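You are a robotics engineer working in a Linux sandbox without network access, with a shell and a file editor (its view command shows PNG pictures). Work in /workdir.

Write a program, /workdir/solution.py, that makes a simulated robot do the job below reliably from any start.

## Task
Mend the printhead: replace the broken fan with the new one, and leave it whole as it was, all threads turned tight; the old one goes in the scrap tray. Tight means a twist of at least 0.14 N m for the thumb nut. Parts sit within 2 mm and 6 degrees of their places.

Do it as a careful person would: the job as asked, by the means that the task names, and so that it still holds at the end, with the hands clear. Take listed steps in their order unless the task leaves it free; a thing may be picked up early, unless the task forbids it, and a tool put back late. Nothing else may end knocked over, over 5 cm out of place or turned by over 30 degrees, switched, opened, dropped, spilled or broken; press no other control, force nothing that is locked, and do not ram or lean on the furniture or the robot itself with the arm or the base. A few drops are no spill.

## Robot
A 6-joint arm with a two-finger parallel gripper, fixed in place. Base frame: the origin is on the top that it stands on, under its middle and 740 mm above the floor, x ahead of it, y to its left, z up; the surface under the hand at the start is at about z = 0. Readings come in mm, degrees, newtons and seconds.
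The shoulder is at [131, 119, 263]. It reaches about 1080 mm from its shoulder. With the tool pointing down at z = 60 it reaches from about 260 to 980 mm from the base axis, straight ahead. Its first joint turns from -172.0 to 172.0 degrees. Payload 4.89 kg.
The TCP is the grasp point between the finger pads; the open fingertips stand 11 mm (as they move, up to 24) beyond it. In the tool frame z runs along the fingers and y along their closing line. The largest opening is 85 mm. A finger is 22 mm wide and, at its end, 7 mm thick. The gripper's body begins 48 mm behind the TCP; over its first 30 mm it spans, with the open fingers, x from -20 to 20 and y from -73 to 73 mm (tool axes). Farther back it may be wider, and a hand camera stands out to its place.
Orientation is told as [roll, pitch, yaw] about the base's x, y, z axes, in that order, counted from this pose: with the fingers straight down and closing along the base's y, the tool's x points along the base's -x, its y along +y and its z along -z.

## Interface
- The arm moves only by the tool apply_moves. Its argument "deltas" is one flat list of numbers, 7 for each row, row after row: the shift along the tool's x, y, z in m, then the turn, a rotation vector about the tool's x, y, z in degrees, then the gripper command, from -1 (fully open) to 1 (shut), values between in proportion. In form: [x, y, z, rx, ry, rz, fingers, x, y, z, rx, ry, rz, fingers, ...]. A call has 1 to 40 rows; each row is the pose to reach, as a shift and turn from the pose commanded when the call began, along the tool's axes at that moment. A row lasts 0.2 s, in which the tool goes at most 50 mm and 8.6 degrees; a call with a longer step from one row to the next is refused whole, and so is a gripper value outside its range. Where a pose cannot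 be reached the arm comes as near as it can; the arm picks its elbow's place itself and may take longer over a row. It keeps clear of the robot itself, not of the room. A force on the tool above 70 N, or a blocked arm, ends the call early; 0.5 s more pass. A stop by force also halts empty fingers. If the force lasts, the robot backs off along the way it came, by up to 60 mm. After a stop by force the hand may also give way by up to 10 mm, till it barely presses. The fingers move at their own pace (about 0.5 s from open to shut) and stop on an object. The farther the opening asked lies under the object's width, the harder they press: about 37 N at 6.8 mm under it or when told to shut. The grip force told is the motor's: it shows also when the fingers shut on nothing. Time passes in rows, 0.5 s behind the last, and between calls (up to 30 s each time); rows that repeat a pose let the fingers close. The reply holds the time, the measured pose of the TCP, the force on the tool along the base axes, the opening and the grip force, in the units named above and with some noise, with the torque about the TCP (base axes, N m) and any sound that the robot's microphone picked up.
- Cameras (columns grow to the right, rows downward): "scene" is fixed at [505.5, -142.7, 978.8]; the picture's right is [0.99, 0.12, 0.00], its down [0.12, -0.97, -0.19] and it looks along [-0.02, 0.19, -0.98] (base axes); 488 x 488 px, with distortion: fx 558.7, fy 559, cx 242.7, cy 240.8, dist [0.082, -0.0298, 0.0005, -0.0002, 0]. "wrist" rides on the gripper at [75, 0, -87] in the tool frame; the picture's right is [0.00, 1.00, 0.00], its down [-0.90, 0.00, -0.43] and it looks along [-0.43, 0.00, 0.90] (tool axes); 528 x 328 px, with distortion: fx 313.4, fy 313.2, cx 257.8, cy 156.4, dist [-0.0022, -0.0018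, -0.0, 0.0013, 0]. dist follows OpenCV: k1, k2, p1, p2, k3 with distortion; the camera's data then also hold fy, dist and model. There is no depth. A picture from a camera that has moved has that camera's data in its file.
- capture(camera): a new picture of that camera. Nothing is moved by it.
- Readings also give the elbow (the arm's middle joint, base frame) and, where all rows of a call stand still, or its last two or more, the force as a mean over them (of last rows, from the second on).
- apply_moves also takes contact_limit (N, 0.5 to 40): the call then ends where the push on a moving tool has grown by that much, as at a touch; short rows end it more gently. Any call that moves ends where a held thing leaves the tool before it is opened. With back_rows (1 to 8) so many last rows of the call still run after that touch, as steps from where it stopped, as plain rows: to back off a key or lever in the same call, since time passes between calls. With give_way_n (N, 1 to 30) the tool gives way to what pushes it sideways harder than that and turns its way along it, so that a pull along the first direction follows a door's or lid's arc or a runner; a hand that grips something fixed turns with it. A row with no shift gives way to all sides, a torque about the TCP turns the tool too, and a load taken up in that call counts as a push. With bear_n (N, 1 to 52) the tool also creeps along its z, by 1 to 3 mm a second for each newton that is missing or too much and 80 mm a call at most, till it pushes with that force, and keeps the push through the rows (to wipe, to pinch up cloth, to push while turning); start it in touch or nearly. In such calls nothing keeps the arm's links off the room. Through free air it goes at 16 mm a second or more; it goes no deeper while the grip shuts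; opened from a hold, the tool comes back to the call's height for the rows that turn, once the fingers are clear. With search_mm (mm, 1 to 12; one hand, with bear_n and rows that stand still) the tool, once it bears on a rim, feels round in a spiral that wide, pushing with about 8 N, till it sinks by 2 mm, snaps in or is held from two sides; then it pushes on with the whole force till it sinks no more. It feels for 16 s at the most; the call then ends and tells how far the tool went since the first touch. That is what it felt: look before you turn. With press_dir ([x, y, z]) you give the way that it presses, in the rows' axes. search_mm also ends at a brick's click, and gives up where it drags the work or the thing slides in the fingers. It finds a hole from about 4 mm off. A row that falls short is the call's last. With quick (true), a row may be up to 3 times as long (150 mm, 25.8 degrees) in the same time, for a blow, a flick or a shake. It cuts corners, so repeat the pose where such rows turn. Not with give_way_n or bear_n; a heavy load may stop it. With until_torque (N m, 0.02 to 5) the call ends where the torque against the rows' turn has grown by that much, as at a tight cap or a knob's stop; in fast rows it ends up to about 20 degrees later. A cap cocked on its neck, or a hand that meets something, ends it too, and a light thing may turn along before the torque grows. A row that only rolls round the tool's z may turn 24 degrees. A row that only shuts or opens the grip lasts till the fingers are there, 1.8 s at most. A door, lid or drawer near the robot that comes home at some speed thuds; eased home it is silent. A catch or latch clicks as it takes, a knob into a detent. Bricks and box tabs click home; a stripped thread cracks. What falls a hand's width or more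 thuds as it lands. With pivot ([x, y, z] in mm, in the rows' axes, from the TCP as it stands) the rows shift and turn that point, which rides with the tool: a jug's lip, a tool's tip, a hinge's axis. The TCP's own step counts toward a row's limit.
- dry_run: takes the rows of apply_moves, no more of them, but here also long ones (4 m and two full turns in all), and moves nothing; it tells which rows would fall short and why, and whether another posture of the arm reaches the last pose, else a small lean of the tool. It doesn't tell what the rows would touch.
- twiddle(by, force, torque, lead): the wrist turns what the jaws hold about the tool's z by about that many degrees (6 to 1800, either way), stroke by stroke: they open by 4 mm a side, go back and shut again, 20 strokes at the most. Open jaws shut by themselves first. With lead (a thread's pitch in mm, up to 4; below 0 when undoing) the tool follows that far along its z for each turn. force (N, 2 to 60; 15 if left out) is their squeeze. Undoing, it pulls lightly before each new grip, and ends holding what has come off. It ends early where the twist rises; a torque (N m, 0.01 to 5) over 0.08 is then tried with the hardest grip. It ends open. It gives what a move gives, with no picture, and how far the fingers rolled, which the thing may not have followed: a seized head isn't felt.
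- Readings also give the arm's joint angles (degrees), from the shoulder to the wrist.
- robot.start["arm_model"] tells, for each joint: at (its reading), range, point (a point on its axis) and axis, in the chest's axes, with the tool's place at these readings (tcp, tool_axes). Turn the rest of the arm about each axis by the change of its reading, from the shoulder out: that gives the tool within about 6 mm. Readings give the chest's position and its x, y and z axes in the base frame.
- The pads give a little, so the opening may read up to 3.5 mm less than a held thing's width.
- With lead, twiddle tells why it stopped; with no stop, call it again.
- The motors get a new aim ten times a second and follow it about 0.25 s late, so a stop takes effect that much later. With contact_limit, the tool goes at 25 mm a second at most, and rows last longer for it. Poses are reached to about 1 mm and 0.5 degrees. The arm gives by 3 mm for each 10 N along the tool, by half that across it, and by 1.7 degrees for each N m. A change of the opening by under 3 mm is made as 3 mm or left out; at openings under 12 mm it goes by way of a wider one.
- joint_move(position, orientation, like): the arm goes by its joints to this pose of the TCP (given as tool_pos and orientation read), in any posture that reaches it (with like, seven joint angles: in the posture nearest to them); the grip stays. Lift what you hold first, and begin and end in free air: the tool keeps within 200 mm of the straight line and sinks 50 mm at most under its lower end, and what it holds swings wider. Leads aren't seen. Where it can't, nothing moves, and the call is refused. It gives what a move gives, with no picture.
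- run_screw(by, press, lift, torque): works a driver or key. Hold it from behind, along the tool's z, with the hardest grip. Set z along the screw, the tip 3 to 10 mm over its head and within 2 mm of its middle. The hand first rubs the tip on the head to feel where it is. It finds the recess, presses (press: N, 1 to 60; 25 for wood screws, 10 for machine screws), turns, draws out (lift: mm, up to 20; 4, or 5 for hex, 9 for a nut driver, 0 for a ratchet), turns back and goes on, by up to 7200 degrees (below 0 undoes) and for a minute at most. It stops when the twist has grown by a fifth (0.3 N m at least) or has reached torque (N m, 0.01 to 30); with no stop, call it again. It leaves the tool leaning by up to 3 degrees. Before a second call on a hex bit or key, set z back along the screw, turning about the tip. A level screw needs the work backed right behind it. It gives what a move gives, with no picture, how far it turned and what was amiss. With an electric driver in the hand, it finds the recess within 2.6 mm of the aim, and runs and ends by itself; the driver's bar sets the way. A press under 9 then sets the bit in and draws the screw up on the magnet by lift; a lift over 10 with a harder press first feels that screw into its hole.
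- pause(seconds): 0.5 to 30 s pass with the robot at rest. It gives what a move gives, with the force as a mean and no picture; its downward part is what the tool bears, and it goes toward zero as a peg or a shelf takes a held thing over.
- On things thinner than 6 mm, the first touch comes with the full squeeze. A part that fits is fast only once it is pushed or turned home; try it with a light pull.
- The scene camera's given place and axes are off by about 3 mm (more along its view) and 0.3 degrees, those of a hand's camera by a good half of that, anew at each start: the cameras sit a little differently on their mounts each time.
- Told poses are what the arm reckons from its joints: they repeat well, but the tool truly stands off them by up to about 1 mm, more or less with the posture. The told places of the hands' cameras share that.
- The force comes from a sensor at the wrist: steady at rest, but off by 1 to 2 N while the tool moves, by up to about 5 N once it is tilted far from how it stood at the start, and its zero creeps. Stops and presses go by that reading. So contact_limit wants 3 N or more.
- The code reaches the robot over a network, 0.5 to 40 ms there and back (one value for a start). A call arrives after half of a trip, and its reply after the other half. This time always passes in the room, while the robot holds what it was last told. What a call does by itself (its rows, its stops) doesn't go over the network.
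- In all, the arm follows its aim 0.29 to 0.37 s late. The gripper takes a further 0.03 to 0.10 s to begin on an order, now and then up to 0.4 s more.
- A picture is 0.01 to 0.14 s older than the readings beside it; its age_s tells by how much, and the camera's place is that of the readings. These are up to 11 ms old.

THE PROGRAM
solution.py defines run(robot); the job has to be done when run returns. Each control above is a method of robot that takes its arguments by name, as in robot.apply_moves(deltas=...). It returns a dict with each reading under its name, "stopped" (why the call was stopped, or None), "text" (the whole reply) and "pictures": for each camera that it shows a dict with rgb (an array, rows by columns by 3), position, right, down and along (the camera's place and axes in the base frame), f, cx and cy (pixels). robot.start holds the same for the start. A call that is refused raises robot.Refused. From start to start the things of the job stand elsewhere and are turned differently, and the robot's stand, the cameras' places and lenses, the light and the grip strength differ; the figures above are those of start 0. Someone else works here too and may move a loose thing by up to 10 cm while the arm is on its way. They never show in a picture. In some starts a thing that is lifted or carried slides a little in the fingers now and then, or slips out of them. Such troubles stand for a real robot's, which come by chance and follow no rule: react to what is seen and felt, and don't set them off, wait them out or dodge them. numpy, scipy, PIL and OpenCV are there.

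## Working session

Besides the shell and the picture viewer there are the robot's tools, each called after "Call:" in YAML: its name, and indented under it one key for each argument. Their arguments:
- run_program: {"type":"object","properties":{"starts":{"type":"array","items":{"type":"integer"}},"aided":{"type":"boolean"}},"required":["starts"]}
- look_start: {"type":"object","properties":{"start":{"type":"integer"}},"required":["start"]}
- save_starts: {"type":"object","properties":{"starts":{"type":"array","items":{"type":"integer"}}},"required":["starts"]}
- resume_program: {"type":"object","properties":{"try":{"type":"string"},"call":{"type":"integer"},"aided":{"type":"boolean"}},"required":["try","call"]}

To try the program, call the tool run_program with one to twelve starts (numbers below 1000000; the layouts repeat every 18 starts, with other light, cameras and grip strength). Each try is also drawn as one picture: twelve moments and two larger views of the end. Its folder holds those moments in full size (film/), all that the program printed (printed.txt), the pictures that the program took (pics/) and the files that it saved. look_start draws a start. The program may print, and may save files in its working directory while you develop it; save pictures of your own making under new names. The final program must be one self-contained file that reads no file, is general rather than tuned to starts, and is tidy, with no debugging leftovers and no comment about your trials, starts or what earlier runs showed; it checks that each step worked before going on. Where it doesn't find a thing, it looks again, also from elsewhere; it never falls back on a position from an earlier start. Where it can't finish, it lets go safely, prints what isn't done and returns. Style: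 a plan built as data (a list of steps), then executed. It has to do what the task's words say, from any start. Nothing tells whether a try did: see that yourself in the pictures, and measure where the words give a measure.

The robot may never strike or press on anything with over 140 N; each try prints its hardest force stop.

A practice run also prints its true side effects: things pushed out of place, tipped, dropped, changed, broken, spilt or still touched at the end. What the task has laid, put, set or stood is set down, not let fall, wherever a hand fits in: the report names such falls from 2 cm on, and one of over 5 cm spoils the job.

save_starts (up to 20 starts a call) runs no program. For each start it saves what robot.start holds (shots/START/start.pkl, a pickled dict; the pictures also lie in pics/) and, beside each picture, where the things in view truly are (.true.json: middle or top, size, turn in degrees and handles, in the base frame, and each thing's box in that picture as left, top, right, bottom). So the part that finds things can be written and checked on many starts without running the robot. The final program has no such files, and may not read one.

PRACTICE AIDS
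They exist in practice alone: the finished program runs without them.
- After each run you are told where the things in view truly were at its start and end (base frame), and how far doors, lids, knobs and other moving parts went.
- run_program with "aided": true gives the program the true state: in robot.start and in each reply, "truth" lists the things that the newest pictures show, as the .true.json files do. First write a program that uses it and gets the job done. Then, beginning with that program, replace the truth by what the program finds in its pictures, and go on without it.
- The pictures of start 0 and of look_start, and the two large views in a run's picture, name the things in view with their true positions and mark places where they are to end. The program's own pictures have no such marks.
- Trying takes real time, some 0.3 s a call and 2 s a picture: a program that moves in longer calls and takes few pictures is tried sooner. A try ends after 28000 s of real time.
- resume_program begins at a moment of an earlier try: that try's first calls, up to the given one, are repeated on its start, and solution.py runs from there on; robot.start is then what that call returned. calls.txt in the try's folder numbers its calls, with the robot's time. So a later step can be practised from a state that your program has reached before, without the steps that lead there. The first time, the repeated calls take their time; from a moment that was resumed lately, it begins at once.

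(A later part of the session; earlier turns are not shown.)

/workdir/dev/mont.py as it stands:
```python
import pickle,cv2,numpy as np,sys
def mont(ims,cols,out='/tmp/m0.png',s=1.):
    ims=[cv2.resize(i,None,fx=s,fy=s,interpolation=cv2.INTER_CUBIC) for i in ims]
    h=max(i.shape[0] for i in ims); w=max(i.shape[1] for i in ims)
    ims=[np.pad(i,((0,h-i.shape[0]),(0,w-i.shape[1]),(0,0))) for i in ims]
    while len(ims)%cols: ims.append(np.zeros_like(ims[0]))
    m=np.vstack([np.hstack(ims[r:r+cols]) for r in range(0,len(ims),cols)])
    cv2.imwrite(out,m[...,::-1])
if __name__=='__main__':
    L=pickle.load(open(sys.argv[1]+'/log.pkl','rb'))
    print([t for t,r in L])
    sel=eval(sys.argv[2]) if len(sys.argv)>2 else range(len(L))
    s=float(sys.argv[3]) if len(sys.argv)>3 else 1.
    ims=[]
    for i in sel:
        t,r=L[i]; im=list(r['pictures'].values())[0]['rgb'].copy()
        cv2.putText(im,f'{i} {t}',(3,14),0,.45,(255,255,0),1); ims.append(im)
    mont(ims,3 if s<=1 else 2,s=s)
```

```bash
cd /workdir; cat > dev/base1.py <<'EOF'
import numpy as np, cv2, pickle, math
from scipy.spatial.transform import Rotation as Rot
R0=np.diag([-1.,1.,-1.])
def rot_of(o): return Rot.from_euler('xyz',o,degrees=True).as_matrix()@R0
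def Rz(a): return Rot.from_euler('z',a,degrees=True).as_matrix()
def wrap(a,p=360.): return (a+p/2)%p-p/2
def down(yaw,pitch=0.,roll=0.):
    return Rz(yaw)@Rot.from_euler('xy',[roll,pitch],degrees=True).as_matrix()@R0
def tr(r,name=None):
    return [(x['name'],x['centre'],x['yaw'],x['tilt'],x['foot_top_z']) for x in r.get('truth',[]) if (name is None or x['name']==name) and 'centre' in x]
class Arm:
    def __init__(s,robot):
        s.r=robot; s.g=-1.; s.log=[]
        s.take(robot.start if 'tool_pos' in robot.start else robot.pause(seconds=.5))
        if s.last['finger_force']>10: s.g=1.
    def take(s,r):
        s.last=r; s.p=np.array(r['tool_pos'],float); s.R=rot_of(r['orientation']); s.yaw=r['orientation'][2]; return r
    def j1(s,p):
        x,y=p[0]-60,p[1]; return math.degrees(math.atan2(y,x)-math.asin(135/math.hypot(x,y)))
    def show(s,tag):
        l=s.last
        print(tag,'t',l['t'],'pos',l['tool_pos'],'ori',l['orientation'],'F',l['ft_force'],'T',l['wrist_torque'],'w',l['grip_width'],l['finger_force'],'|',(l['stopped'] or '')[:60],{k:v for k,v in l.items() if 'sound' in k or 'heard' in k})
    def go(s,p=None,yaw=None,g=None,pitch=0.,roll=0.,step=40.,hold=0,**kw):
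        p=s.p if p is None else np.array(p,float); yaw=s.yaw if yaw is None else yaw
        if g is not None: s.g=g
        j=s.last['joint angles']; j7=wrap(s.j1(p)-yaw); assert abs(j7)<170,j7
        turn=(s.j1(p)-j7)-(j[0]-j[6]); turn+=wrap(yaw-s.yaw-turn)
        if abs(turn)>170:
            s.go((s.p+p)/2,s.yaw+turn/2); return s.go(p,yaw,None,pitch,roll,step,hold,**kw)
        d=s.R.T@(p-s.p); rv=Rot.from_matrix(s.R.T@down(yaw,pitch,roll)).as_rotvec(degrees=True)
        n=max(1,int(np.ceil(max(np.linalg.norm(d)/step,np.linalg.norm(rv)/8.))))
        rows=[[*(d*k/n/1000),*(rv*k/n),s.g] for k in range(1,n+1)]
        rows+= [rows[-1]]*hold
        s.take(s.r.apply_moves(deltas=[float(x) for r in rows for x in r],**kw))
        if np.linalg.norm(s.p-p)>4 and not s.last['stopped']: print('SHORT',s.last['text'][-300:])
        return s.last
    def rel(s,d=(0,0,0),rz=0,n=1,hold=0,**kw):
        rows=[[*(np.array(d)*k/n/1000),0,0,rz*k/n,s.g] for k in range(1,n+1)]
        rows+= [rows[-1]]*hold
        return s.take(s.r.apply_moves(deltas=[float(x) for r in rows for x in r],**kw))
    def width(s,w): s.g=1-2*w/85.; return s.rel(hold=2)
    def snap(s,tag,cam='wrist'):
        r=s.r.capture(camera=cam); r['reading']=s.last
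        s.log.append((tag,r)); pickle.dump(s.log,open('log.pkl','wb'))
        return r
EOF
cat dev/base1.py > solution.py; cat >> solution.py <<'EOF'
def run(robot):
    a=Arm(robot)
    def pick(xy,yaw,z,wopen):
        a.go([*xy,150],yaw,g=1-2*wopen/85)
        a.go([*xy,z],hold=2); a.width(0); a.show('grip'); a.snap('grip')
        a.go([*xy,150],step=20)
    f=[582,179]
    for yaw in (-17,73,-107,130):
        a.go([*f,150],yaw); q=a.snap('newfan_hi'); print(tr(q,'new fan')); f=tr(q,'new fan')[0][1][:2]
        a.go([*f,150]); a.go([*f,50],hold=2); q=a.snap('newfan'); print(tr(q,'new fan')); a.go([*f,150])
    f=tr(q,'new fan')[0]
    pick(f[1][:2],wrap(f[2],90),24,70)
    a.go([460,130,150],0)
    for dx,dy in ((0,0),(0,1),(0,2),(0,3),(-1,0),(-2,0),(-3,0)):
        a.go([460+dx,130+dy,116],0,hold=1); a.go([460+dx,130+dy,116],0,hold=1); q=a.snap('hover'); print(dx,dy,tr(q,'new fan')); a.show('hov')
        a.rel((0,0,24),n=16,contact_limit=4); a.show('ins')
        a.rel((0,0,a.p[2]-116),n=5)
    a.go([460,130,116],0,hold=1)
    a.go([460,130,62],step=3,contact_limit=5); a.show('ins');print(tr(a.snap('in'),'new fan'))
    a.width(68); a.go([460,130,150]); print(tr(a.snap('in'),'new fan'))
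    for name,xy,z,z1 in (('fan duct',[460,10],23.5,84),('fan guard',[460,-71],23.5,98)):
        pick(xy,0,z,70)
        a.go([460,130,150]); a.go([460,130,122],hold=1); print(tr(a.snap('hover'),name))
        a.go([460,130,z1-6],step=3,contact_limit=5); a.show('ins')
        a.width(68); a.go([460,130,150]); print(tr(a.snap('in'),name))
    a.go([381,0,150],90); a.go([381,-30,45],90,pitch=-30,hold=2); a.snap('nutside'); a.go([381,0,150],0)
    pick([381,0],0,28,40)
    a.go([440,110,150])
    a.go([440,110,127],0,hold=1)
    a.go([440,110,110],step=.7,contact_limit=4); a.show('ins')
    for k in range(5):
        r=a.take(robot.twiddle(by=1800,lead=0.8,force=15,torque=0.2)); a.show('tw'); print(r['fingers rolled'],tr(a.snap('tw'),'thumb nut'))
        if r['stopped']: break
    a.go(yaw=90)
    a.width(0); a.show('grip')
    for k in range(25):
        a.rel(rz=2 if k<10 else 5,n=1,hold=2); a.show('turn'); print(a.last['text'].split('chest axes')[1][55:])
        if k%3==0: print(tr(a.snap('tw'),'thumb nut'))
    a.width(40); a.go(a.p+[0,0,40])
EOF
```

```text
(no output)
```

Call:
resume_program:
  try: "005_start0"
  call: 148
  aided: true

```text
start 0: the program ran to its end; ended at 913 s after 153 calls; force stops 0; side effects: none; picture: runs/007_start0/film.png
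truly, at the start (base frame, mm): new fan middle [582.0, 179.0, 8.0], turned -107.0 degrees; fan duct middle [470.0, 130.0, 68.0], turned 0.0 degrees; fan guard middle [460.0, 130.0, 79.0], turned 0.0 degrees; thumb nut middle [480.0, 150.0, 91.0], turned 0.0 degrees; thumb nut middle [440.0, 110.0, 91.0], turned 0.0 degrees; broken fan middle [460.0, 130.0, 54.0], turned 0.0 degrees; scrap tray top [644.0, 32.0, 4.0], turned 138.0 degrees; scrap tray middle [644.0, 32.0, 15.0], turned 138.0 degrees
truly, at the end (base frame, mm): new fan middle [460.0, 130.0, 54.0], turned -90.0 degrees; fan duct middle [470.0, 130.0, 68.0], turned 0.0 degrees; fan guard middle [461.0, 45.0, 5.0], turned 10.0 degrees; thumb nut middle [382.0, -70.0, 8.0], turned 2.0 degrees; thumb nut middle [440.0, 110.0, 91.0], turned -4.0 degrees; broken fan middle [551.0, -69.0, 8.0], turned 0.0 degrees; scrap tray top [644.0, 32.0, 4.0], turned 138.0 degrees; scrap tray middle [644.0, 32.0, 15.0], turned 138.0 degrees; leaflet middle [384.0, 369.0, 133.0], turned 9.0 degrees

[('thumb nut', [382.0, -70.0, 8.0], 2.0, 0, [0.0, 15.0]), ('thumb nut', [440.0, 110.0, 92.0], 57.0, 0, [84.0, 99.0])]
turn t 893.8 pos [440.0, 110.5, 109.0] ori [0.1, 0.1, 65.1] F [0.8, -0.7, -0.1] T [0.1, 0.1, 0.0] w 21.6 36.9 |  {}

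turn t 895.0 pos [440.0, 110.5, 109.0] ori [0.1, 0.1, 60.1] F [0.8, -0.5, -0.3] T [0.06, 0.11, 0.01] w 21.6 36.8 |  {}

turn t 896.1 pos [440.1, 110.5, 109.0] ori [0.1, 0.1, 55.0] F [0.7, -0.8, 0.6] T [0.11, 0.09, 0.01] w 21.6 36.4 |  {}

[('thumb nut', [382.0, -70.0, 8.0], 2.0, 0, [0.0, 15.0]), ('thumb nut', [440.0, 110.0, 92.0], 42.0, 0, [84.0, 99.0])]
turn t 897.3 pos [440.1, 110.5, 109.0] ori [0.1, 0.1, 50.1] F [1.1, -0.6, -0.2] T [0.08, 0.14, -0.01] w 21.6 37.3 |  {}

turn t 898.5 pos [440.1, 110.5, 109.0] ori [0.2, 0.2, 45.1] F [0.9, -0.3, 0.0] T [0.03, 0.14, -0.01] w 21.6 36.7 |  {}

turn t 899.7 pos [440.1, 110.5, 109.0] ori [0.2, 0.2, 40.1] F [1.2, -0.6, -0.2] T [0.07, 0.17, -0.01] w 21.6 36.9 |  {}

[('thumb nut', [382.0, -70.0, 8.0], 2.0, 0, [0.0, 15.0]), ('thumb nut', [440.0, 110.0, 91.0], 27.0, 0, [84.0, 99.0])]
turn t 900.9 pos [440.2, 110.4, 109.0] ori [0.2, 0.2, 35.1] F [0.9, -0.5, 0.2] T [0.04, 0.14, 0.01] w 21.6 37.1 |  {}

turn t 902.1 pos [440.1, 110.4, 109.0] ori [0.1, -0.1, 30.1] F [0.6, -0.4, -0.4] T [0.04, 0.11, -0.02] w 21.6 36.8 |  {}

turn t 903.2 pos [440.1, 110.4, 108.9] ori [0.2, 0.0, 25.1] F [0.6, -0.4, 0.1] T [0.03, 0.1, 0.08] w 21.6 36.9 |  {}

[('thumb nut', [382.0, -70.0, 8.0], 2.0, 0, [0.0, 15.0]), ('thumb nut', [440.0, 110.0, 91.0], 13.0, 0, [84.0, 99.0])]
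turn t 904.5 pos [440.1, 110.3, 108.9] ori [0.2, 0.0, 20.2] F [0.9, -1.1, -0.4] T [0.12, 0.13, 0.14] w 21.6 37.1 |  {}

turn t 905.6 pos [440.2, 110.3, 108.9] ori [0.2, 0.1, 15.5] F [1.0, -0.9, 0.1] T [0.08, 0.14, 0.16] w 21.6 36.7 |  {}

turn t 906.8 pos [440.2, 110.3, 108.9] ori [0.2, 0.1, 10.5] F [0.8, -0.9, -0.1] T [0.1, 0.14, 0.14] w 21.6 37.4 |  {}

[('thumb nut', [382.0, -70.0, 8.0], 2.0, 0, [0.0, 15.0]), ('thumb nut', [440.0, 110.0, 91.0], -2.0, 0, [84.0, 99.0])]
turn t 908.0 pos [440.2, 110.3, 108.9] ori [0.2, 0.1, 5.5] F [1.4, -0.7, -0.2] T [0.07, 0.21, 0.3] w 21.6 36.9 |  {}

turn t 909.2 pos [440.3, 110.2, 108.9] ori [0.2, 0.2, 0.6] F [1.2, -0.9, -0.2] T [0.05, 0.16, 0.2] w 21.6 36.8 |  {}

turn t 910.4 pos [440.3, 110.3, 108.8] ori [-0.1, 0.2, -4.6] F [0.4, -1.4, 0.8] T [0.18, 0.09, 0.12] w 22.1 36.8 |  {}

[('thumb nut', [382.0, -70.0, 8.0], 2.0, 0, [0.0, 15.0]), ('thumb nut', [440.0, 110.0, 91.0], -4.0, 0, [84.0, 99.0])]
```

```bash
cd /workdir; cat runs/007_start0/printed.txt | cut -c1-170 | grep -v -e chest -e elbow -e "joint" -e '^$' | sed 's/{}//'
```

```text
[('new fan', [582.0, 179.0, 8.0], -107.0, 0, [0.0, 15.0])]
[('new fan', [635.0, 197.0, 8.0], -107.0, 0, [0.0, 15.0])]
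[('new fan', [635.0, 197.0, 8.0], -107.0, 0, [0.0, 15.0])]
[('new fan', [635.0, 197.0, 8.0], -107.0, 0, [0.0, 15.0])]
[('new fan', [635.0, 197.0, 8.0], -107.0, 0, [0.0, 15.0])]
[('new fan', [635.0, 197.0, 8.0], -107.0, 0, [0.0, 15.0])]
[('new fan', [635.0, 197.0, 8.0], -107.0, 0, [0.0, 15.0])]
[('new fan', [635.0, 197.0, 8.0], -107.0, 0, [0.0, 15.0])]
grip t 620.2 pos [635.1, 196.7, 23.9] ori [0.0, -0.2, -17.0] F [0.5, -0.2, -0.1] T [0.03, 0.08, 0.01] w 49.9 37.1 |  
0 0 [('new fan', [460.0, 129.0, 97.0], -90.0, 0, [89.0, 105.0])]
hov t 625.8 pos [460.2, 129.5, 115.6] ori [0.0, 0.2, -0.2] F [0.7, 0.2, 0.0] T [0.0, 0.1, 0.0] w 49.9 36.5 |  
ins t 629.6 pos [460.2, 129.8, 92.2] ori [0.0, 0.2, -0.2] F [0.5, -0.4, 0.3] T [0.06, 0.08, 0.01] w 49.9 37.0 |  
0 1 [('new fan', [460.0, 131.0, 97.0], -90.0, 0, [90.0, 105.0])]
hov t 633.1 pos [460.3, 131.1, 115.9] ori [0.1, -0.3, 0.3] F [0.9, -0.7, 0.6] T [-0.01, 0.12, -0.03] w 49.9 36.9 |  
ins t 634.2 pos [460.2, 130.5, 114.8] ori [0.1, -0.2, 0.3] F [0.2, -1.2, -0.4] T [0.0, 0.11, -0.04] w 49.9 37.1 | stopped in row 3: the force on the tool changed by as mu
0 2 [('new fan', [460.0, 133.0, 98.0], -90.0, 0, [90.0, 105.0])]
hov t 637.8 pos [460.3, 133.0, 116.6] ori [0.4, 0.2, -0.3] F [0.2, -0.5, -0.6] T [0.06, 0.03, -0.01] w 49.9 36.6 |  
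ins t 638.7 pos [460.4, 133.0, 116.5] ori [0.4, 0.2, -0.3] F [0.1, -0.5, 0.0] T [0.07, 0.0, -0.01] w 49.9 36.4 | stopped in row 2: the force on the tool changed by as muc
0 3 [('new fan', [460.0, 133.0, 98.0], -90.0, 0, [90.0, 105.0])]
hov t 642.2 pos [459.6, 132.9, 116.3] ori [0.1, -0.1, -0.2] F [0.1, -0.1, 2.8] T [0.11, 0.07, 0.01] w 49.9 36.3 |  
ins t 643.2 pos [459.5, 132.9, 116.4] ori [0.0, 0.0, -0.3] F [0.6, -0.6, 0.3] T [0.06, 0.07, -0.01] w 49.9 36.7 | stopped in row 2: the force on the tool changed by as mu
-1 0 [('new fan', [459.0, 130.0, 98.0], -90.0, 0, [90.0, 105.0])]
hov t 646.8 pos [459.3, 130.4, 116.3] ori [0.0, -0.1, 0.2] F [0.8, -0.4, -0.1] T [0.06, 0.12, 0.0] w 49.9 36.9 |  
ins t 649.8 pos [459.5, 129.6, 100.7] ori [0.1, -0.1, 0.0] F [1.4, -0.5, -0.6] T [0.08, 0.04, -0.01] w 49.9 36.6 | stopped in row 13: the force on the tool changed by as 
-2 0 [('new fan', [458.0, 130.0, 98.0], -90.0, 0, [90.0, 105.0])]
hov t 653.3 pos [458.0, 130.6, 116.4] ori [0.1, -0.3, 0.0] F [0.2, -0.7, 2.1] T [0.1, 0.03, -0.01] w 49.9 37.1 |  
ins t 654.4 pos [458.2, 129.7, 116.3] ori [0.1, -0.3, 0.0] F [0.3, -0.9, 0.4] T [0.16, 0.09, -0.01] w 49.9 37.5 | stopped in row 3: the force on the tool changed by as mu
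-3 0 [('new fan', [456.0, 130.0, 98.0], -90.0, 0, [90.0, 105.0])]
hov t 657.9 pos [456.3, 130.5, 116.3] ori [0.3, -0.1, 0.0] F [-0.4, -0.7, 2.6] T [0.13, -0.01, 0.0] w 49.9 37.0 |  
ins t 659.0 pos [456.3, 130.6, 116.4] ori [0.2, 0.0, 0.0] F [0.1, -0.4, 1.0] T [0.09, 0.08, 0.0] w 49.9 36.4 | stopped in row 3: the force on the tool changed by as much 
ins t 665.3 pos [460.1, 130.0, 72.6] ori [-0.3, 0.0, 0.0] F [0.7, -0.3, -0.1] T [0.02, 0.08, 0.0] w 49.9 36.8 | stopped in row 16: the force on the tool changed by as muc
[('new fan', [460.0, 130.0, 54.0], -90.0, 1, [46.0, 62.0])]
[('new fan', [460.0, 130.0, 54.0], -90.0, 0, [46.0, 61.0])]
grip t 672.3 pos [460.2, 8.7, 23.8] ori [-0.6, 0.1, 0.0] F [0.2, 0.4, -0.1] T [-0.05, 0.05, -0.01] w 54.1 36.5 |  
[('fan duct', [471.0, 129.0, 103.0], 0.0, 3, [94.0, 112.0])]
ins t 678.2 pos [459.5, 129.5, 114.6] ori [0.2, 0.2, 0.1] F [-0.6, 0.2, -0.8] T [0.04, 0.13, 0.03] w 54.1 36.6 | stopped in row 4: the force on the tool changed by as muc
[('fan duct', [469.0, 130.0, 68.0], 0.0, 0, [61.0, 75.0])]
grip t 685.5 pos [459.7, -71.3, 23.5] ori [-0.2, -0.1, 0.1] F [0.3, 0.2, 0.3] T [-0.04, 0.06, -0.01] w 49.9 36.6 |  
[('fan guard', [461.0, 45.0, 5.0], 10.0, 0, [0.0, 9.0])]
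ins t 692.8 pos [460.1, 129.8, 91.7] ori [0.0, 0.0, 0.0] F [0.6, -0.1, -0.2] T [0.02, 0.08, -0.01] w 0.0 29.6 |  
[('fan guard', [461.0, 45.0, 5.0], 10.0, 0, [0.0, 9.0])]
grip t 708.1 pos [380.8, 0.9, 27.9] ori [0.2, 0.0, 0.1] F [0.5, -0.7, -0.2] T [0.08, 0.06, 0.01] w 22.1 36.6 |  
ins t 716.7 pos [439.9, 110.2, 116.6] ori [-0.1, 0.0, 0.1] F [-0.2, -0.2, 0.4] T [0.09, 0.04, -0.01] w 22.1 36.9 | stopped in row 19: the force on the tool changed by as 
tw t 777.1 pos [439.7, 110.3, 113.4] ori [-0.1, 0.0, -150.0] F [0.5, -0.6, -0.6] T [0.08, 0.09, -0.01] w 32.8 0.1 |  
1050.0 [('thumb nut', [382.0, -70.0, 8.0], 2.0, 0, [0.0, 15.0]), ('thumb nut', [440.0, 110.0, 94.0], 25.0, 0, [86.0, 101.0])]
tw t 836.9 pos [439.8, 110.1, 110.5] ori [-0.2, -0.1, -149.8] F [0.4, 0.1, -0.7] T [-0.02, 0.07, -0.01] w 33.6 0.2 |  
900.0 [('thumb nut', [382.0, -70.0, 8.0], 2.0, 0, [0.0, 15.0]), ('thumb nut', [440.0, 110.0, 92.0], -158.0, 0, [84.0, 99.0])]
tw t 876.5 pos [440.1, 110.3, 108.8] ori [0.1, -0.1, 0.6] F [0.4, -0.6, 0.1] T [0.08, 0.06, -0.01] w 32.3 0.1 | the twist at the wrist rose to the torque asked for 
204.0 [('thumb nut', [382.0, -70.0, 8.0], 2.0, 0, [0.0, 15.0]), ('thumb nut', [440.0, 110.0, 91.0], -4.0, 0, [84.0, 99.0])]
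grip t 880.7 pos [439.9, 110.6, 109.1] ori [-0.1, 0.0, 89.9] F [0.4, -0.2, 0.0] T [0.03, 0.1, 0.0] w 21.6 36.8 |  
turn t 881.9 pos [439.9, 110.6, 109.1] ori [0.0, 0.0, 88.1] F [0.8, -0.3, -0.4] T [0.04, 0.12, 0.0] w 21.6 36.7 |  
[('thumb nut', [382.0, -70.0, 8.0], 2.0, 0, [0.0, 15.0]), ('thumb nut', [440.0, 110.0, 92.0], 76.0, 0, [84.0, 99.0])]
turn t 883.0 pos [439.9, 110.6, 109.1] ori [0.0, 0.0, 86.1] F [1.0, -0.4, -0.4] T [0.08, 0.15, 0.0] w 21.6 37.2 |  
turn t 884.2 pos [439.9, 110.6, 109.1] ori [0.0, 0.0, 84.0] F [0.8, -0.4, -0.6] T [0.05, 0.12, 0.01] w 21.6 36.8 |  
turn t 885.4 pos [439.9, 110.6, 109.1] ori [0.0, 0.0, 82.1] F [1.1, -0.5, 0.1] T [0.06, 0.15, -0.01] w 21.6 36.9 |  
[('thumb nut', [382.0, -70.0, 8.0], 2.0, 0, [0.0, 15.0]), ('thumb nut', [440.0, 110.0, 92.0], 69.0, 0, [84.0, 99.0])]
turn t 886.6 pos [439.9, 110.6, 109.1] ori [0.0, 0.0, 80.1] F [0.6, -0.6, 0.1] T [0.08, 0.09, -0.01] w 21.6 37.1 |  
turn t 887.8 pos [439.9, 110.6, 109.1] ori [0.0, 0.0, 78.0] F [0.8, -0.3, 0.2] T [0.03, 0.12, 0.0] w 21.6 36.6 |  
turn t 889.0 pos [440.0, 110.6, 109.1] ori [0.0, 0.1, 76.2] F [1.0, -0.1, 0.0] T [0.03, 0.15, 0.0] w 21.6 36.9 |  
[('thumb nut', [382.0, -70.0, 8.0], 2.0, 0, [0.0, 15.0]), ('thumb nut', [440.0, 110.0, 92.0], 64.0, 0, [84.0, 99.0])]
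turn t 890.2 pos [440.0, 110.5, 109.1] ori [0.0, 0.1, 74.0] F [1.3, -0.8, -0.1] T [0.11, 0.19, 0.0] w 21.6 36.3 |  
turn t 891.4 pos [440.0, 110.5, 109.1] ori [0.0, 0.1, 72.1] F [1.3, -0.5, 0.2] T [0.07, 0.19, 0.0] w 21.6 36.9 |  
turn t 892.6 pos [440.0, 110.5, 109.0] ori [0.1, 0.1, 70.0] F [0.8, -0.5, 0.0] T [0.07, 0.14, 0.01] w 21.6 36.7 |  
[('thumb nut', [382.0, -70.0, 8.0], 2.0, 0, [0.0, 15.0]), ('thumb nut', [440.0, 110.0, 92.0], 57.0, 0, [84.0, 99.0])]
turn t 893.8 pos [440.0, 110.5, 109.0] ori [0.1, 0.1, 65.1] F [0.8, -0.7, -0.1] T [0.1, 0.1, 0.0] w 21.6 36.9 |  
turn t 895.0 pos [440.0, 110.5, 109.0] ori [0.1, 0.1, 60.1] F [0.8, -0.5, -0.3] T [0.06, 0.11, 0.01] w 21.6 36.8 |  
turn t 896.1 pos [440.1, 110.5, 109.0] ori [0.1, 0.1, 55.0] F [0.7, -0.8, 0.6] T [0.11, 0.09, 0.01] w 21.6 36.4 |  
[('thumb nut', [382.0, -70.0, 8.0], 2.0, 0, [0.0, 15.0]), ('thumb nut', [440.0, 110.0, 92.0], 42.0, 0, [84.0, 99.0])]
turn t 897.3 pos [440.1, 110.5, 109.0] ori [0.1, 0.1, 50.1] F [1.1, -0.6, -0.2] T [0.08, 0.14, -0.01] w 21.6 37.3 |  
turn t 898.5 pos [440.1, 110.5, 109.0] ori [0.2, 0.2, 45.1] F [0.9, -0.3, 0.0] T [0.03, 0.14, -0.01] w 21.6 36.7 |  
turn t 899.7 pos [440.1, 110.5, 109.0] ori [0.2, 0.2, 40.1] F [1.2, -0.6, -0.2] T [0.07, 0.17, -0.01] w 21.6 36.9 |  
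[('thumb nut', [382.0, -70.0, 8.0], 2.0, 0, [0.0, 15.0]), ('thumb nut', [440.0, 110.0, 91.0], 27.0, 0, [84.0, 99.0])]
turn t 900.9 pos [440.2, 110.4, 109.0] ori [0.2, 0.2, 35.1] F [0.9, -0.5, 0.2] T [0.04, 0.14, 0.01] w 21.6 37.1 |  
turn t 902.1 pos [440.1, 110.4, 109.0] ori [0.1, -0.1, 30.1] F [0.6, -0.4, -0.4] T [0.04, 0.11, -0.02] w 21.6 36.8 |  
turn t 903.2 pos [440.1, 110.4, 108.9] ori [0.2, 0.0, 25.1] F [0.6, -0.4, 0.1] T [0.03, 0.1, 0.08] w 21.6 36.9 |  
[('thumb nut', [382.0, -70.0, 8.0], 2.0, 0, [0.0, 15.0]), ('thumb nut', [440.0, 110.0, 91.0], 13.0, 0, [84.0, 99.0])]
turn t 904.5 pos [440.1, 110.3, 108.9] ori [0.2, 0.0, 20.2] F [0.9, -1.1, -0.4] T [0.12, 0.13, 0.14] w 21.6 37.1 |  
turn t 905.6 pos [440.2, 110.3, 108.9] ori [0.2, 0.1, 15.5] F [1.0, -0.9, 0.1] T [0.08, 0.14, 0.16] w 21.6 36.7 |  
turn t 906.8 pos [440.2, 110.3, 108.9] ori [0.2, 0.1, 10.5] F [0.8, -0.9, -0.1] T [0.1, 0.14, 0.14] w 21.6 37.4 |  
[('thumb nut', [382.0, -70.0, 8.0], 2.0, 0, [0.0, 15.0]), ('thumb nut', [440.0, 110.0, 91.0], -2.0, 0, [84.0, 99.0])]
turn t 908.0 pos [440.2, 110.3, 108.9] ori [0.2, 0.1, 5.5] F [1.4, -0.7, -0.2] T [0.07, 0.21, 0.3] w 21.6 36.9 |  
turn t 909.2 pos [440.3, 110.2, 108.9] ori [0.2, 0.2, 0.6] F [1.2, -0.9, -0.2] T [0.05, 0.16, 0.2] w 21.6 36.8 |  
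turn t 910.4 pos [440.3, 110.3, 108.8] ori [-0.1, 0.2, -4.6] F [0.4, -1.4, 0.8] T [0.18, 0.09, 0.12] w 22.1 36.8 |  
[('thumb nut', [382.0, -70.0, 8.0], 2.0, 0, [0.0, 15.0]), ('thumb nut', [440.0, 110.0, 91.0], -4.0, 0, [84.0, 99.0])]
```

```bash
cd /workdir; python3 - <<'EOF'
import pickle,cv2,sys,numpy as np
sys.path.insert(0,'dev')
from mont import mont
L=pickle.load(open('runs/007_start0/log.pkl','rb'))
M=pickle.load(open('runs/005_start0/log.pkl','rb'))
print([(i,t) for i,(t,r) in enumerate(L)][:32])
def crop(r,x=258,y=190,h=90,gain=1):
    im=r['pictures']['wrist']['rgb'][y-h:y+h,x-h:x+h].astype(float)
    return np.clip(255*(im/255)**gain,0,255).astype(np.uint8)
ns=[r for t,r in L if t=='nutside'][0]
ims=[crop(L[3][1],gain=.6),crop(L[8][1],y=215,gain=.6),crop(ns,y=150),crop(M[7][1],y=210),crop(M[14][1],y=215),crop(M[27][1],y=165),crop(M[29][1],y=165),crop(M[25][1],y=160),crop(M[0][1],y=210)]
mont(ims,3,s=2.6)
EOF
```

```text
[(0, 'newfan_hi'), (1, 'newfan'), (2, 'newfan_hi'), (3, 'newfan'), (4, 'newfan_hi'), (5, 'newfan'), (6, 'newfan_hi'), (7, 'newfan'), (8, 'grip'), (9, 'hover'), (10, 'hover'), (11, 'hover'), (12, 'hover'), (13, 'hover'), (14, 'hover'), (15, 'hover'), (16, 'in'), (17, 'in'), (18, 'grip'), (19, 'hover'), (20, 'in'), (21, 'grip'), (22, 'hover'), (23, 'in'), (24, 'nutside'), (25, 'grip'), (26, 'tw'), (27, 'tw'), (28, 'tw'), (29, 'tw'), (30, 'tw'), (31, 'tw')]
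```

View /tmp/m0.png

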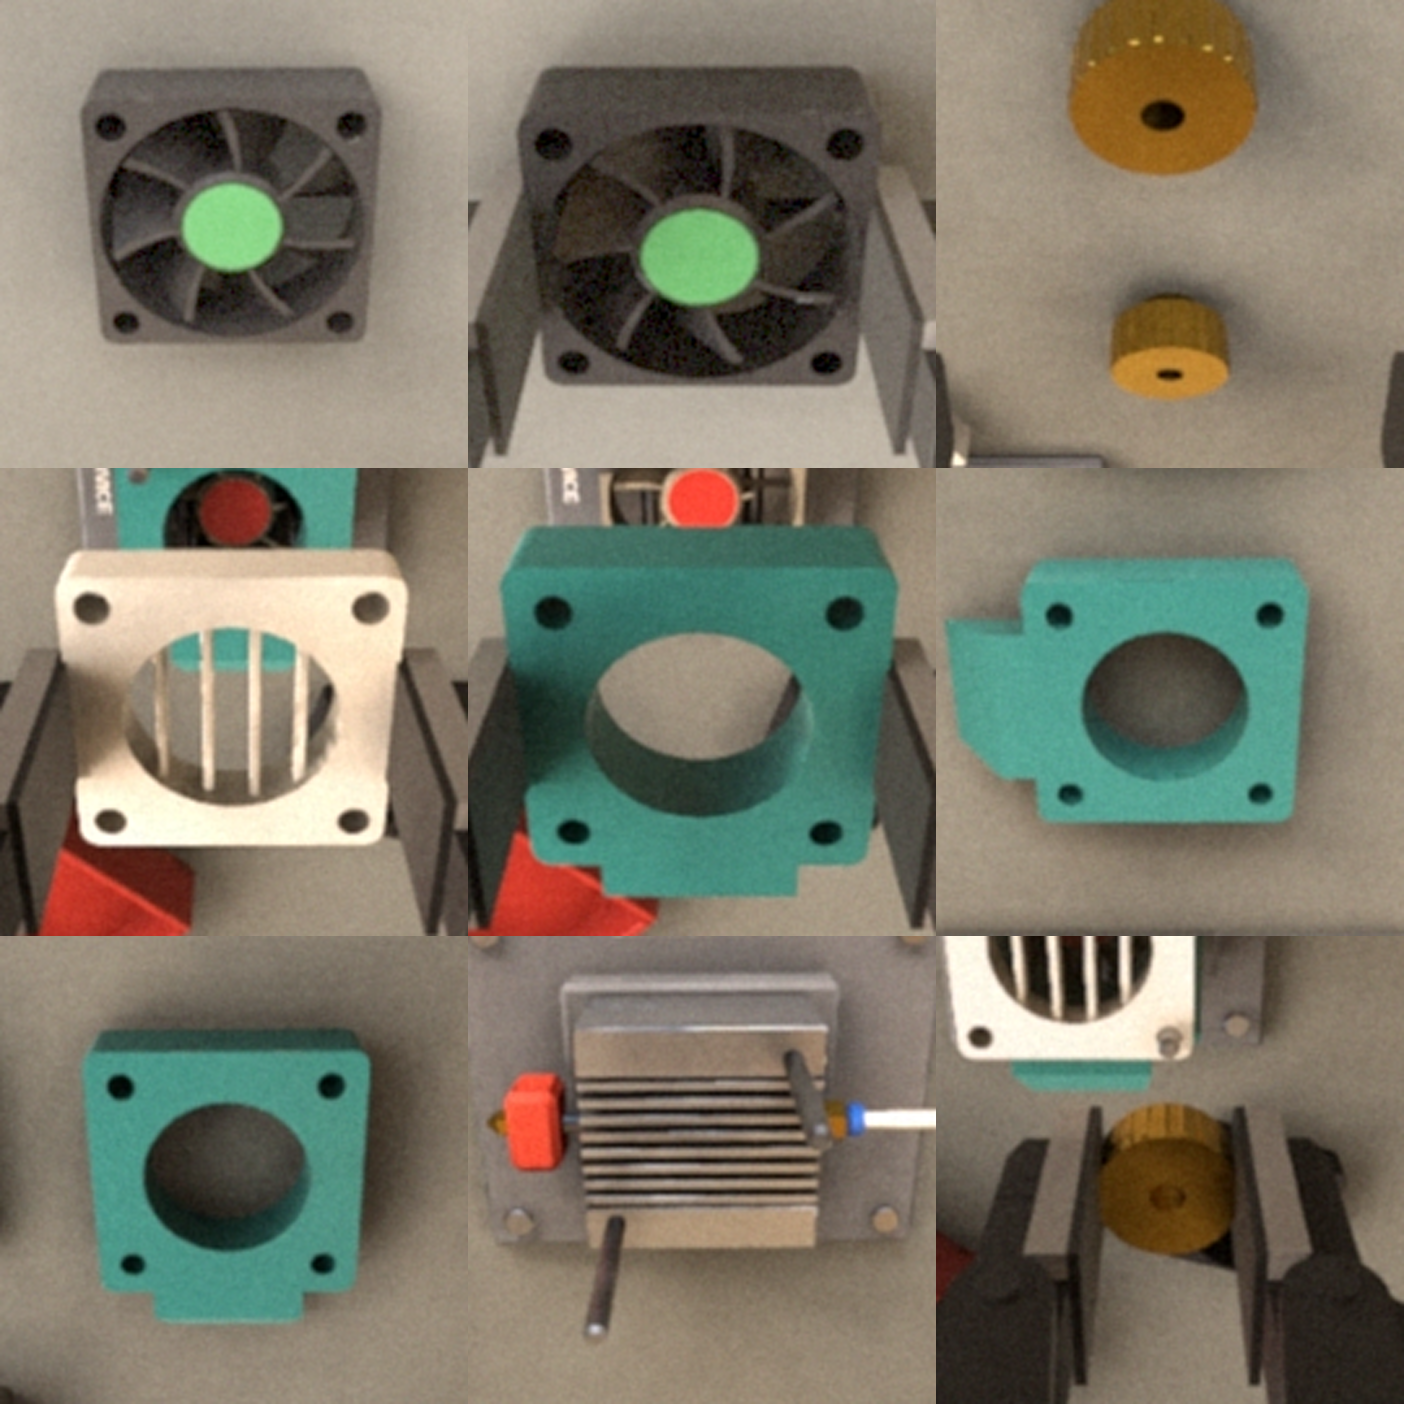

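```bash
cd /workdir; cat > dev/geo.py <<'EOF'
import math

import cv2
import numpy as np
from scipy import ndimage
from scipy.spatial.transform import Rotation


# ---------------------------------------------------------------- geometry (mm, degrees)

def wrap(angle, period=360.0):
    return (angle + period / 2) % period - period / 2


def pose(xyz=(0, 0, 0), yaw=0.0, pitch=0.0, roll=0.0):
    """A 4x4 pose: rolled about x, pitched about y, turned about z, then shifted."""
    m = np.eye(4)
    m[:3, :3] = Rotation.from_euler("xyz", [roll, pitch, yaw], degrees=True).as_matrix()
    m[:3, 3] = xyz
    return m


def nudge(vector):
    """The pose made of a shift and a rotation vector."""
    m = np.eye(4)
    m[:3, :3] = Rotation.from_rotvec(vector[3:6], degrees=True).as_matrix()
    m[:3, 3] = vector[:3]
    return m


def as_vector(m):
    return np.r_[m[:3, 3], Rotation.from_matrix(m[:3, :3]).as_rotvec(degrees=True)]


def inv(m):
    return np.linalg.inv(m)


def apply(m, points):
    return np.asarray(points, float) @ m[:3, :3].T + m[:3, 3]


def yaw_of(m):
    return math.degrees(math.atan2(m[1, 0] - m[0, 1], m[0, 0] + m[1, 1]))


def tilt_of(m):
    return math.degrees(math.acos(min(1.0, max(-1.0, m[2, 2]))))


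def lifted(m, dz):
    return pose((0, 0, dz)) @ m


def apart(a, b):
    """Level distance between two poses."""
    return float(np.hypot(*(a[:2, 3] - b[:2, 3])))


def grid(*axes):
    return np.stack(np.meshgrid(*axes, indexing="ij"), -1).reshape(-1, len(axes))


def span(half, step):
    n = int(round(half / step))
    return np.arange(-n, n + 1) * float(step)


def sample(image, uv):
    """Bilinear values of an image at pixel positions of any shape; 0 outside it."""
    flat = np.ascontiguousarray(uv, np.float32).reshape(-1, 2)
    count = len(flat)
    flat = np.vstack([flat, np.zeros((-count % 1024, 2), np.float32)]).reshape(-1, 1024, 2)
    values = cv2.remap(image, flat, None, cv2.INTER_LINEAR)
    return values.reshape((-1,) + image.shape[2:])[:count].reshape(uv.shape[:-1] + image.shape[2:])


# ---------------------------------------------------------------- pictures

class View:
    """A picture with its camera; `mount` corrects the camera's told pose."""

    def __init__(self, picture, mount=np.eye(4)):
        self.rgb = np.asarray(picture["rgb"], np.float32)
        self.smooth = cv2.GaussianBlur(self.rgb, (0, 0), 0.8)
        self.told = np.eye(4)
        axes = np.column_stack([picture["right"], picture["down"], picture["along"]])
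        self.told[:3, :3] = Rotation.from_matrix(axes).as_matrix()
        self.told[:3, 3] = picture["position"]
        self.frame = self.told @ mount
        self.focal = np.array([picture["f"], picture.get("fy", picture["f"])], float)
        self.centre = np.array([picture["cx"], picture["cy"]], float)
        self.dist = np.asarray(picture.get("dist", np.zeros(5)), float)

    @property
    def eye(self):
        return self.frame[:3, 3]

    def _distort(self, xy):
        k1, k2, p1, p2, k3 = self.dist
        x, y = xy[..., 0], xy[..., 1]
        r2 = np.minimum(x * x + y * y, 1.5)
        radial = 1 + r2 * (k1 + r2 * (k2 + r2 * k3))
        return np.stack([x * radial + 2 * p1 * x * y + p2 * (r2 + 2 * x * x),
                         y * radial + p1 * (r2 + 2 * y * y) + 2 * p2 * x * y], -1)

    def project(self, points, frame=None):
        frame = self.frame if frame is None else frame
        local = (np.asarray(points, float) - frame[:3, 3]) @ frame[:3, :3]
        xy = np.clip(local[..., :2] / np.maximum(local[..., 2:], 1.0), -5, 5)
        return self._distort(xy) * self.focal + self.centre

    def ray(self, uv):
        seen = (np.asarray(uv, float) - self.centre) / self.focal
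        xy = seen.copy()
        for _ in range(8):
            xy += seen - self._distort(xy)
        direction = np.concatenate([xy, np.ones(xy.shape[:-1] + (1,))], -1) @ self.frame[:3, :3].T
        return direction / np.linalg.norm(direction, axis=-1, keepdims=True)

    def on_level(self, uv, z):
        direction = self.ray(uv)
        return self.eye + direction * ((z - self.eye[2]) / np.minimum(direction[..., 2:], -1e-3))

    def inside(self, uv, margin=2):
        rows, cols = self.rgb.shape[:2]
        return ((uv[..., 0] > margin) & (uv[..., 0] < cols - 1 - margin)
                & (uv[..., 1] > margin) & (uv[..., 1] < rows - 1 - margin))

    def mm_per_px(self, point):
        return float(np.linalg.norm(np.asarray(point) - self.eye) / self.focal[0])
EOF
cat > dev/rect.py <<'EOF'
import sys,pickle; sys.path.insert(0,'dev')
from geo import *
from mont import mont
def rect(r,c,z,half=40,step=.15,gain=1,cam='wrist'):
    v=View(r['pictures'][cam]); a=span(half,step)
    P=np.stack([*np.meshgrid(a+c[0],-a+c[1]),np.full((len(a),len(a)),z)],-1)
    im=sample(v.rgb,v.project(P)); im=np.clip(255*(im/255)**gain,0,255).astype(np.uint8)
    for k in range(-(half//10)*10,half+1,10):
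        i=int(round((k+half)/step)); i=min(i,len(a)-1)
        im[i,::4]=(255,0,255); im[::4,i]=(255,0,255)
    return im
if __name__=='__main__':
    L=pickle.load(open('runs/007_start0/log.pkl','rb'))
    M=pickle.load(open('runs/005_start0/log.pkl','rb'))
    ims=[rect(M[27][1],(470,10),14),rect(M[27][1],(470,10),0),rect(M[9][1],(460,-71),9),rect(L[3][1],(635,197),15,gain=.6),rect(M[25][1],(460,130),6,80,.3),rect(M[24][1],(460,130),6,80,.3)]
    mont(ims,3)
EOF
python3 dev/rect.py
```

```text
(no output)
```

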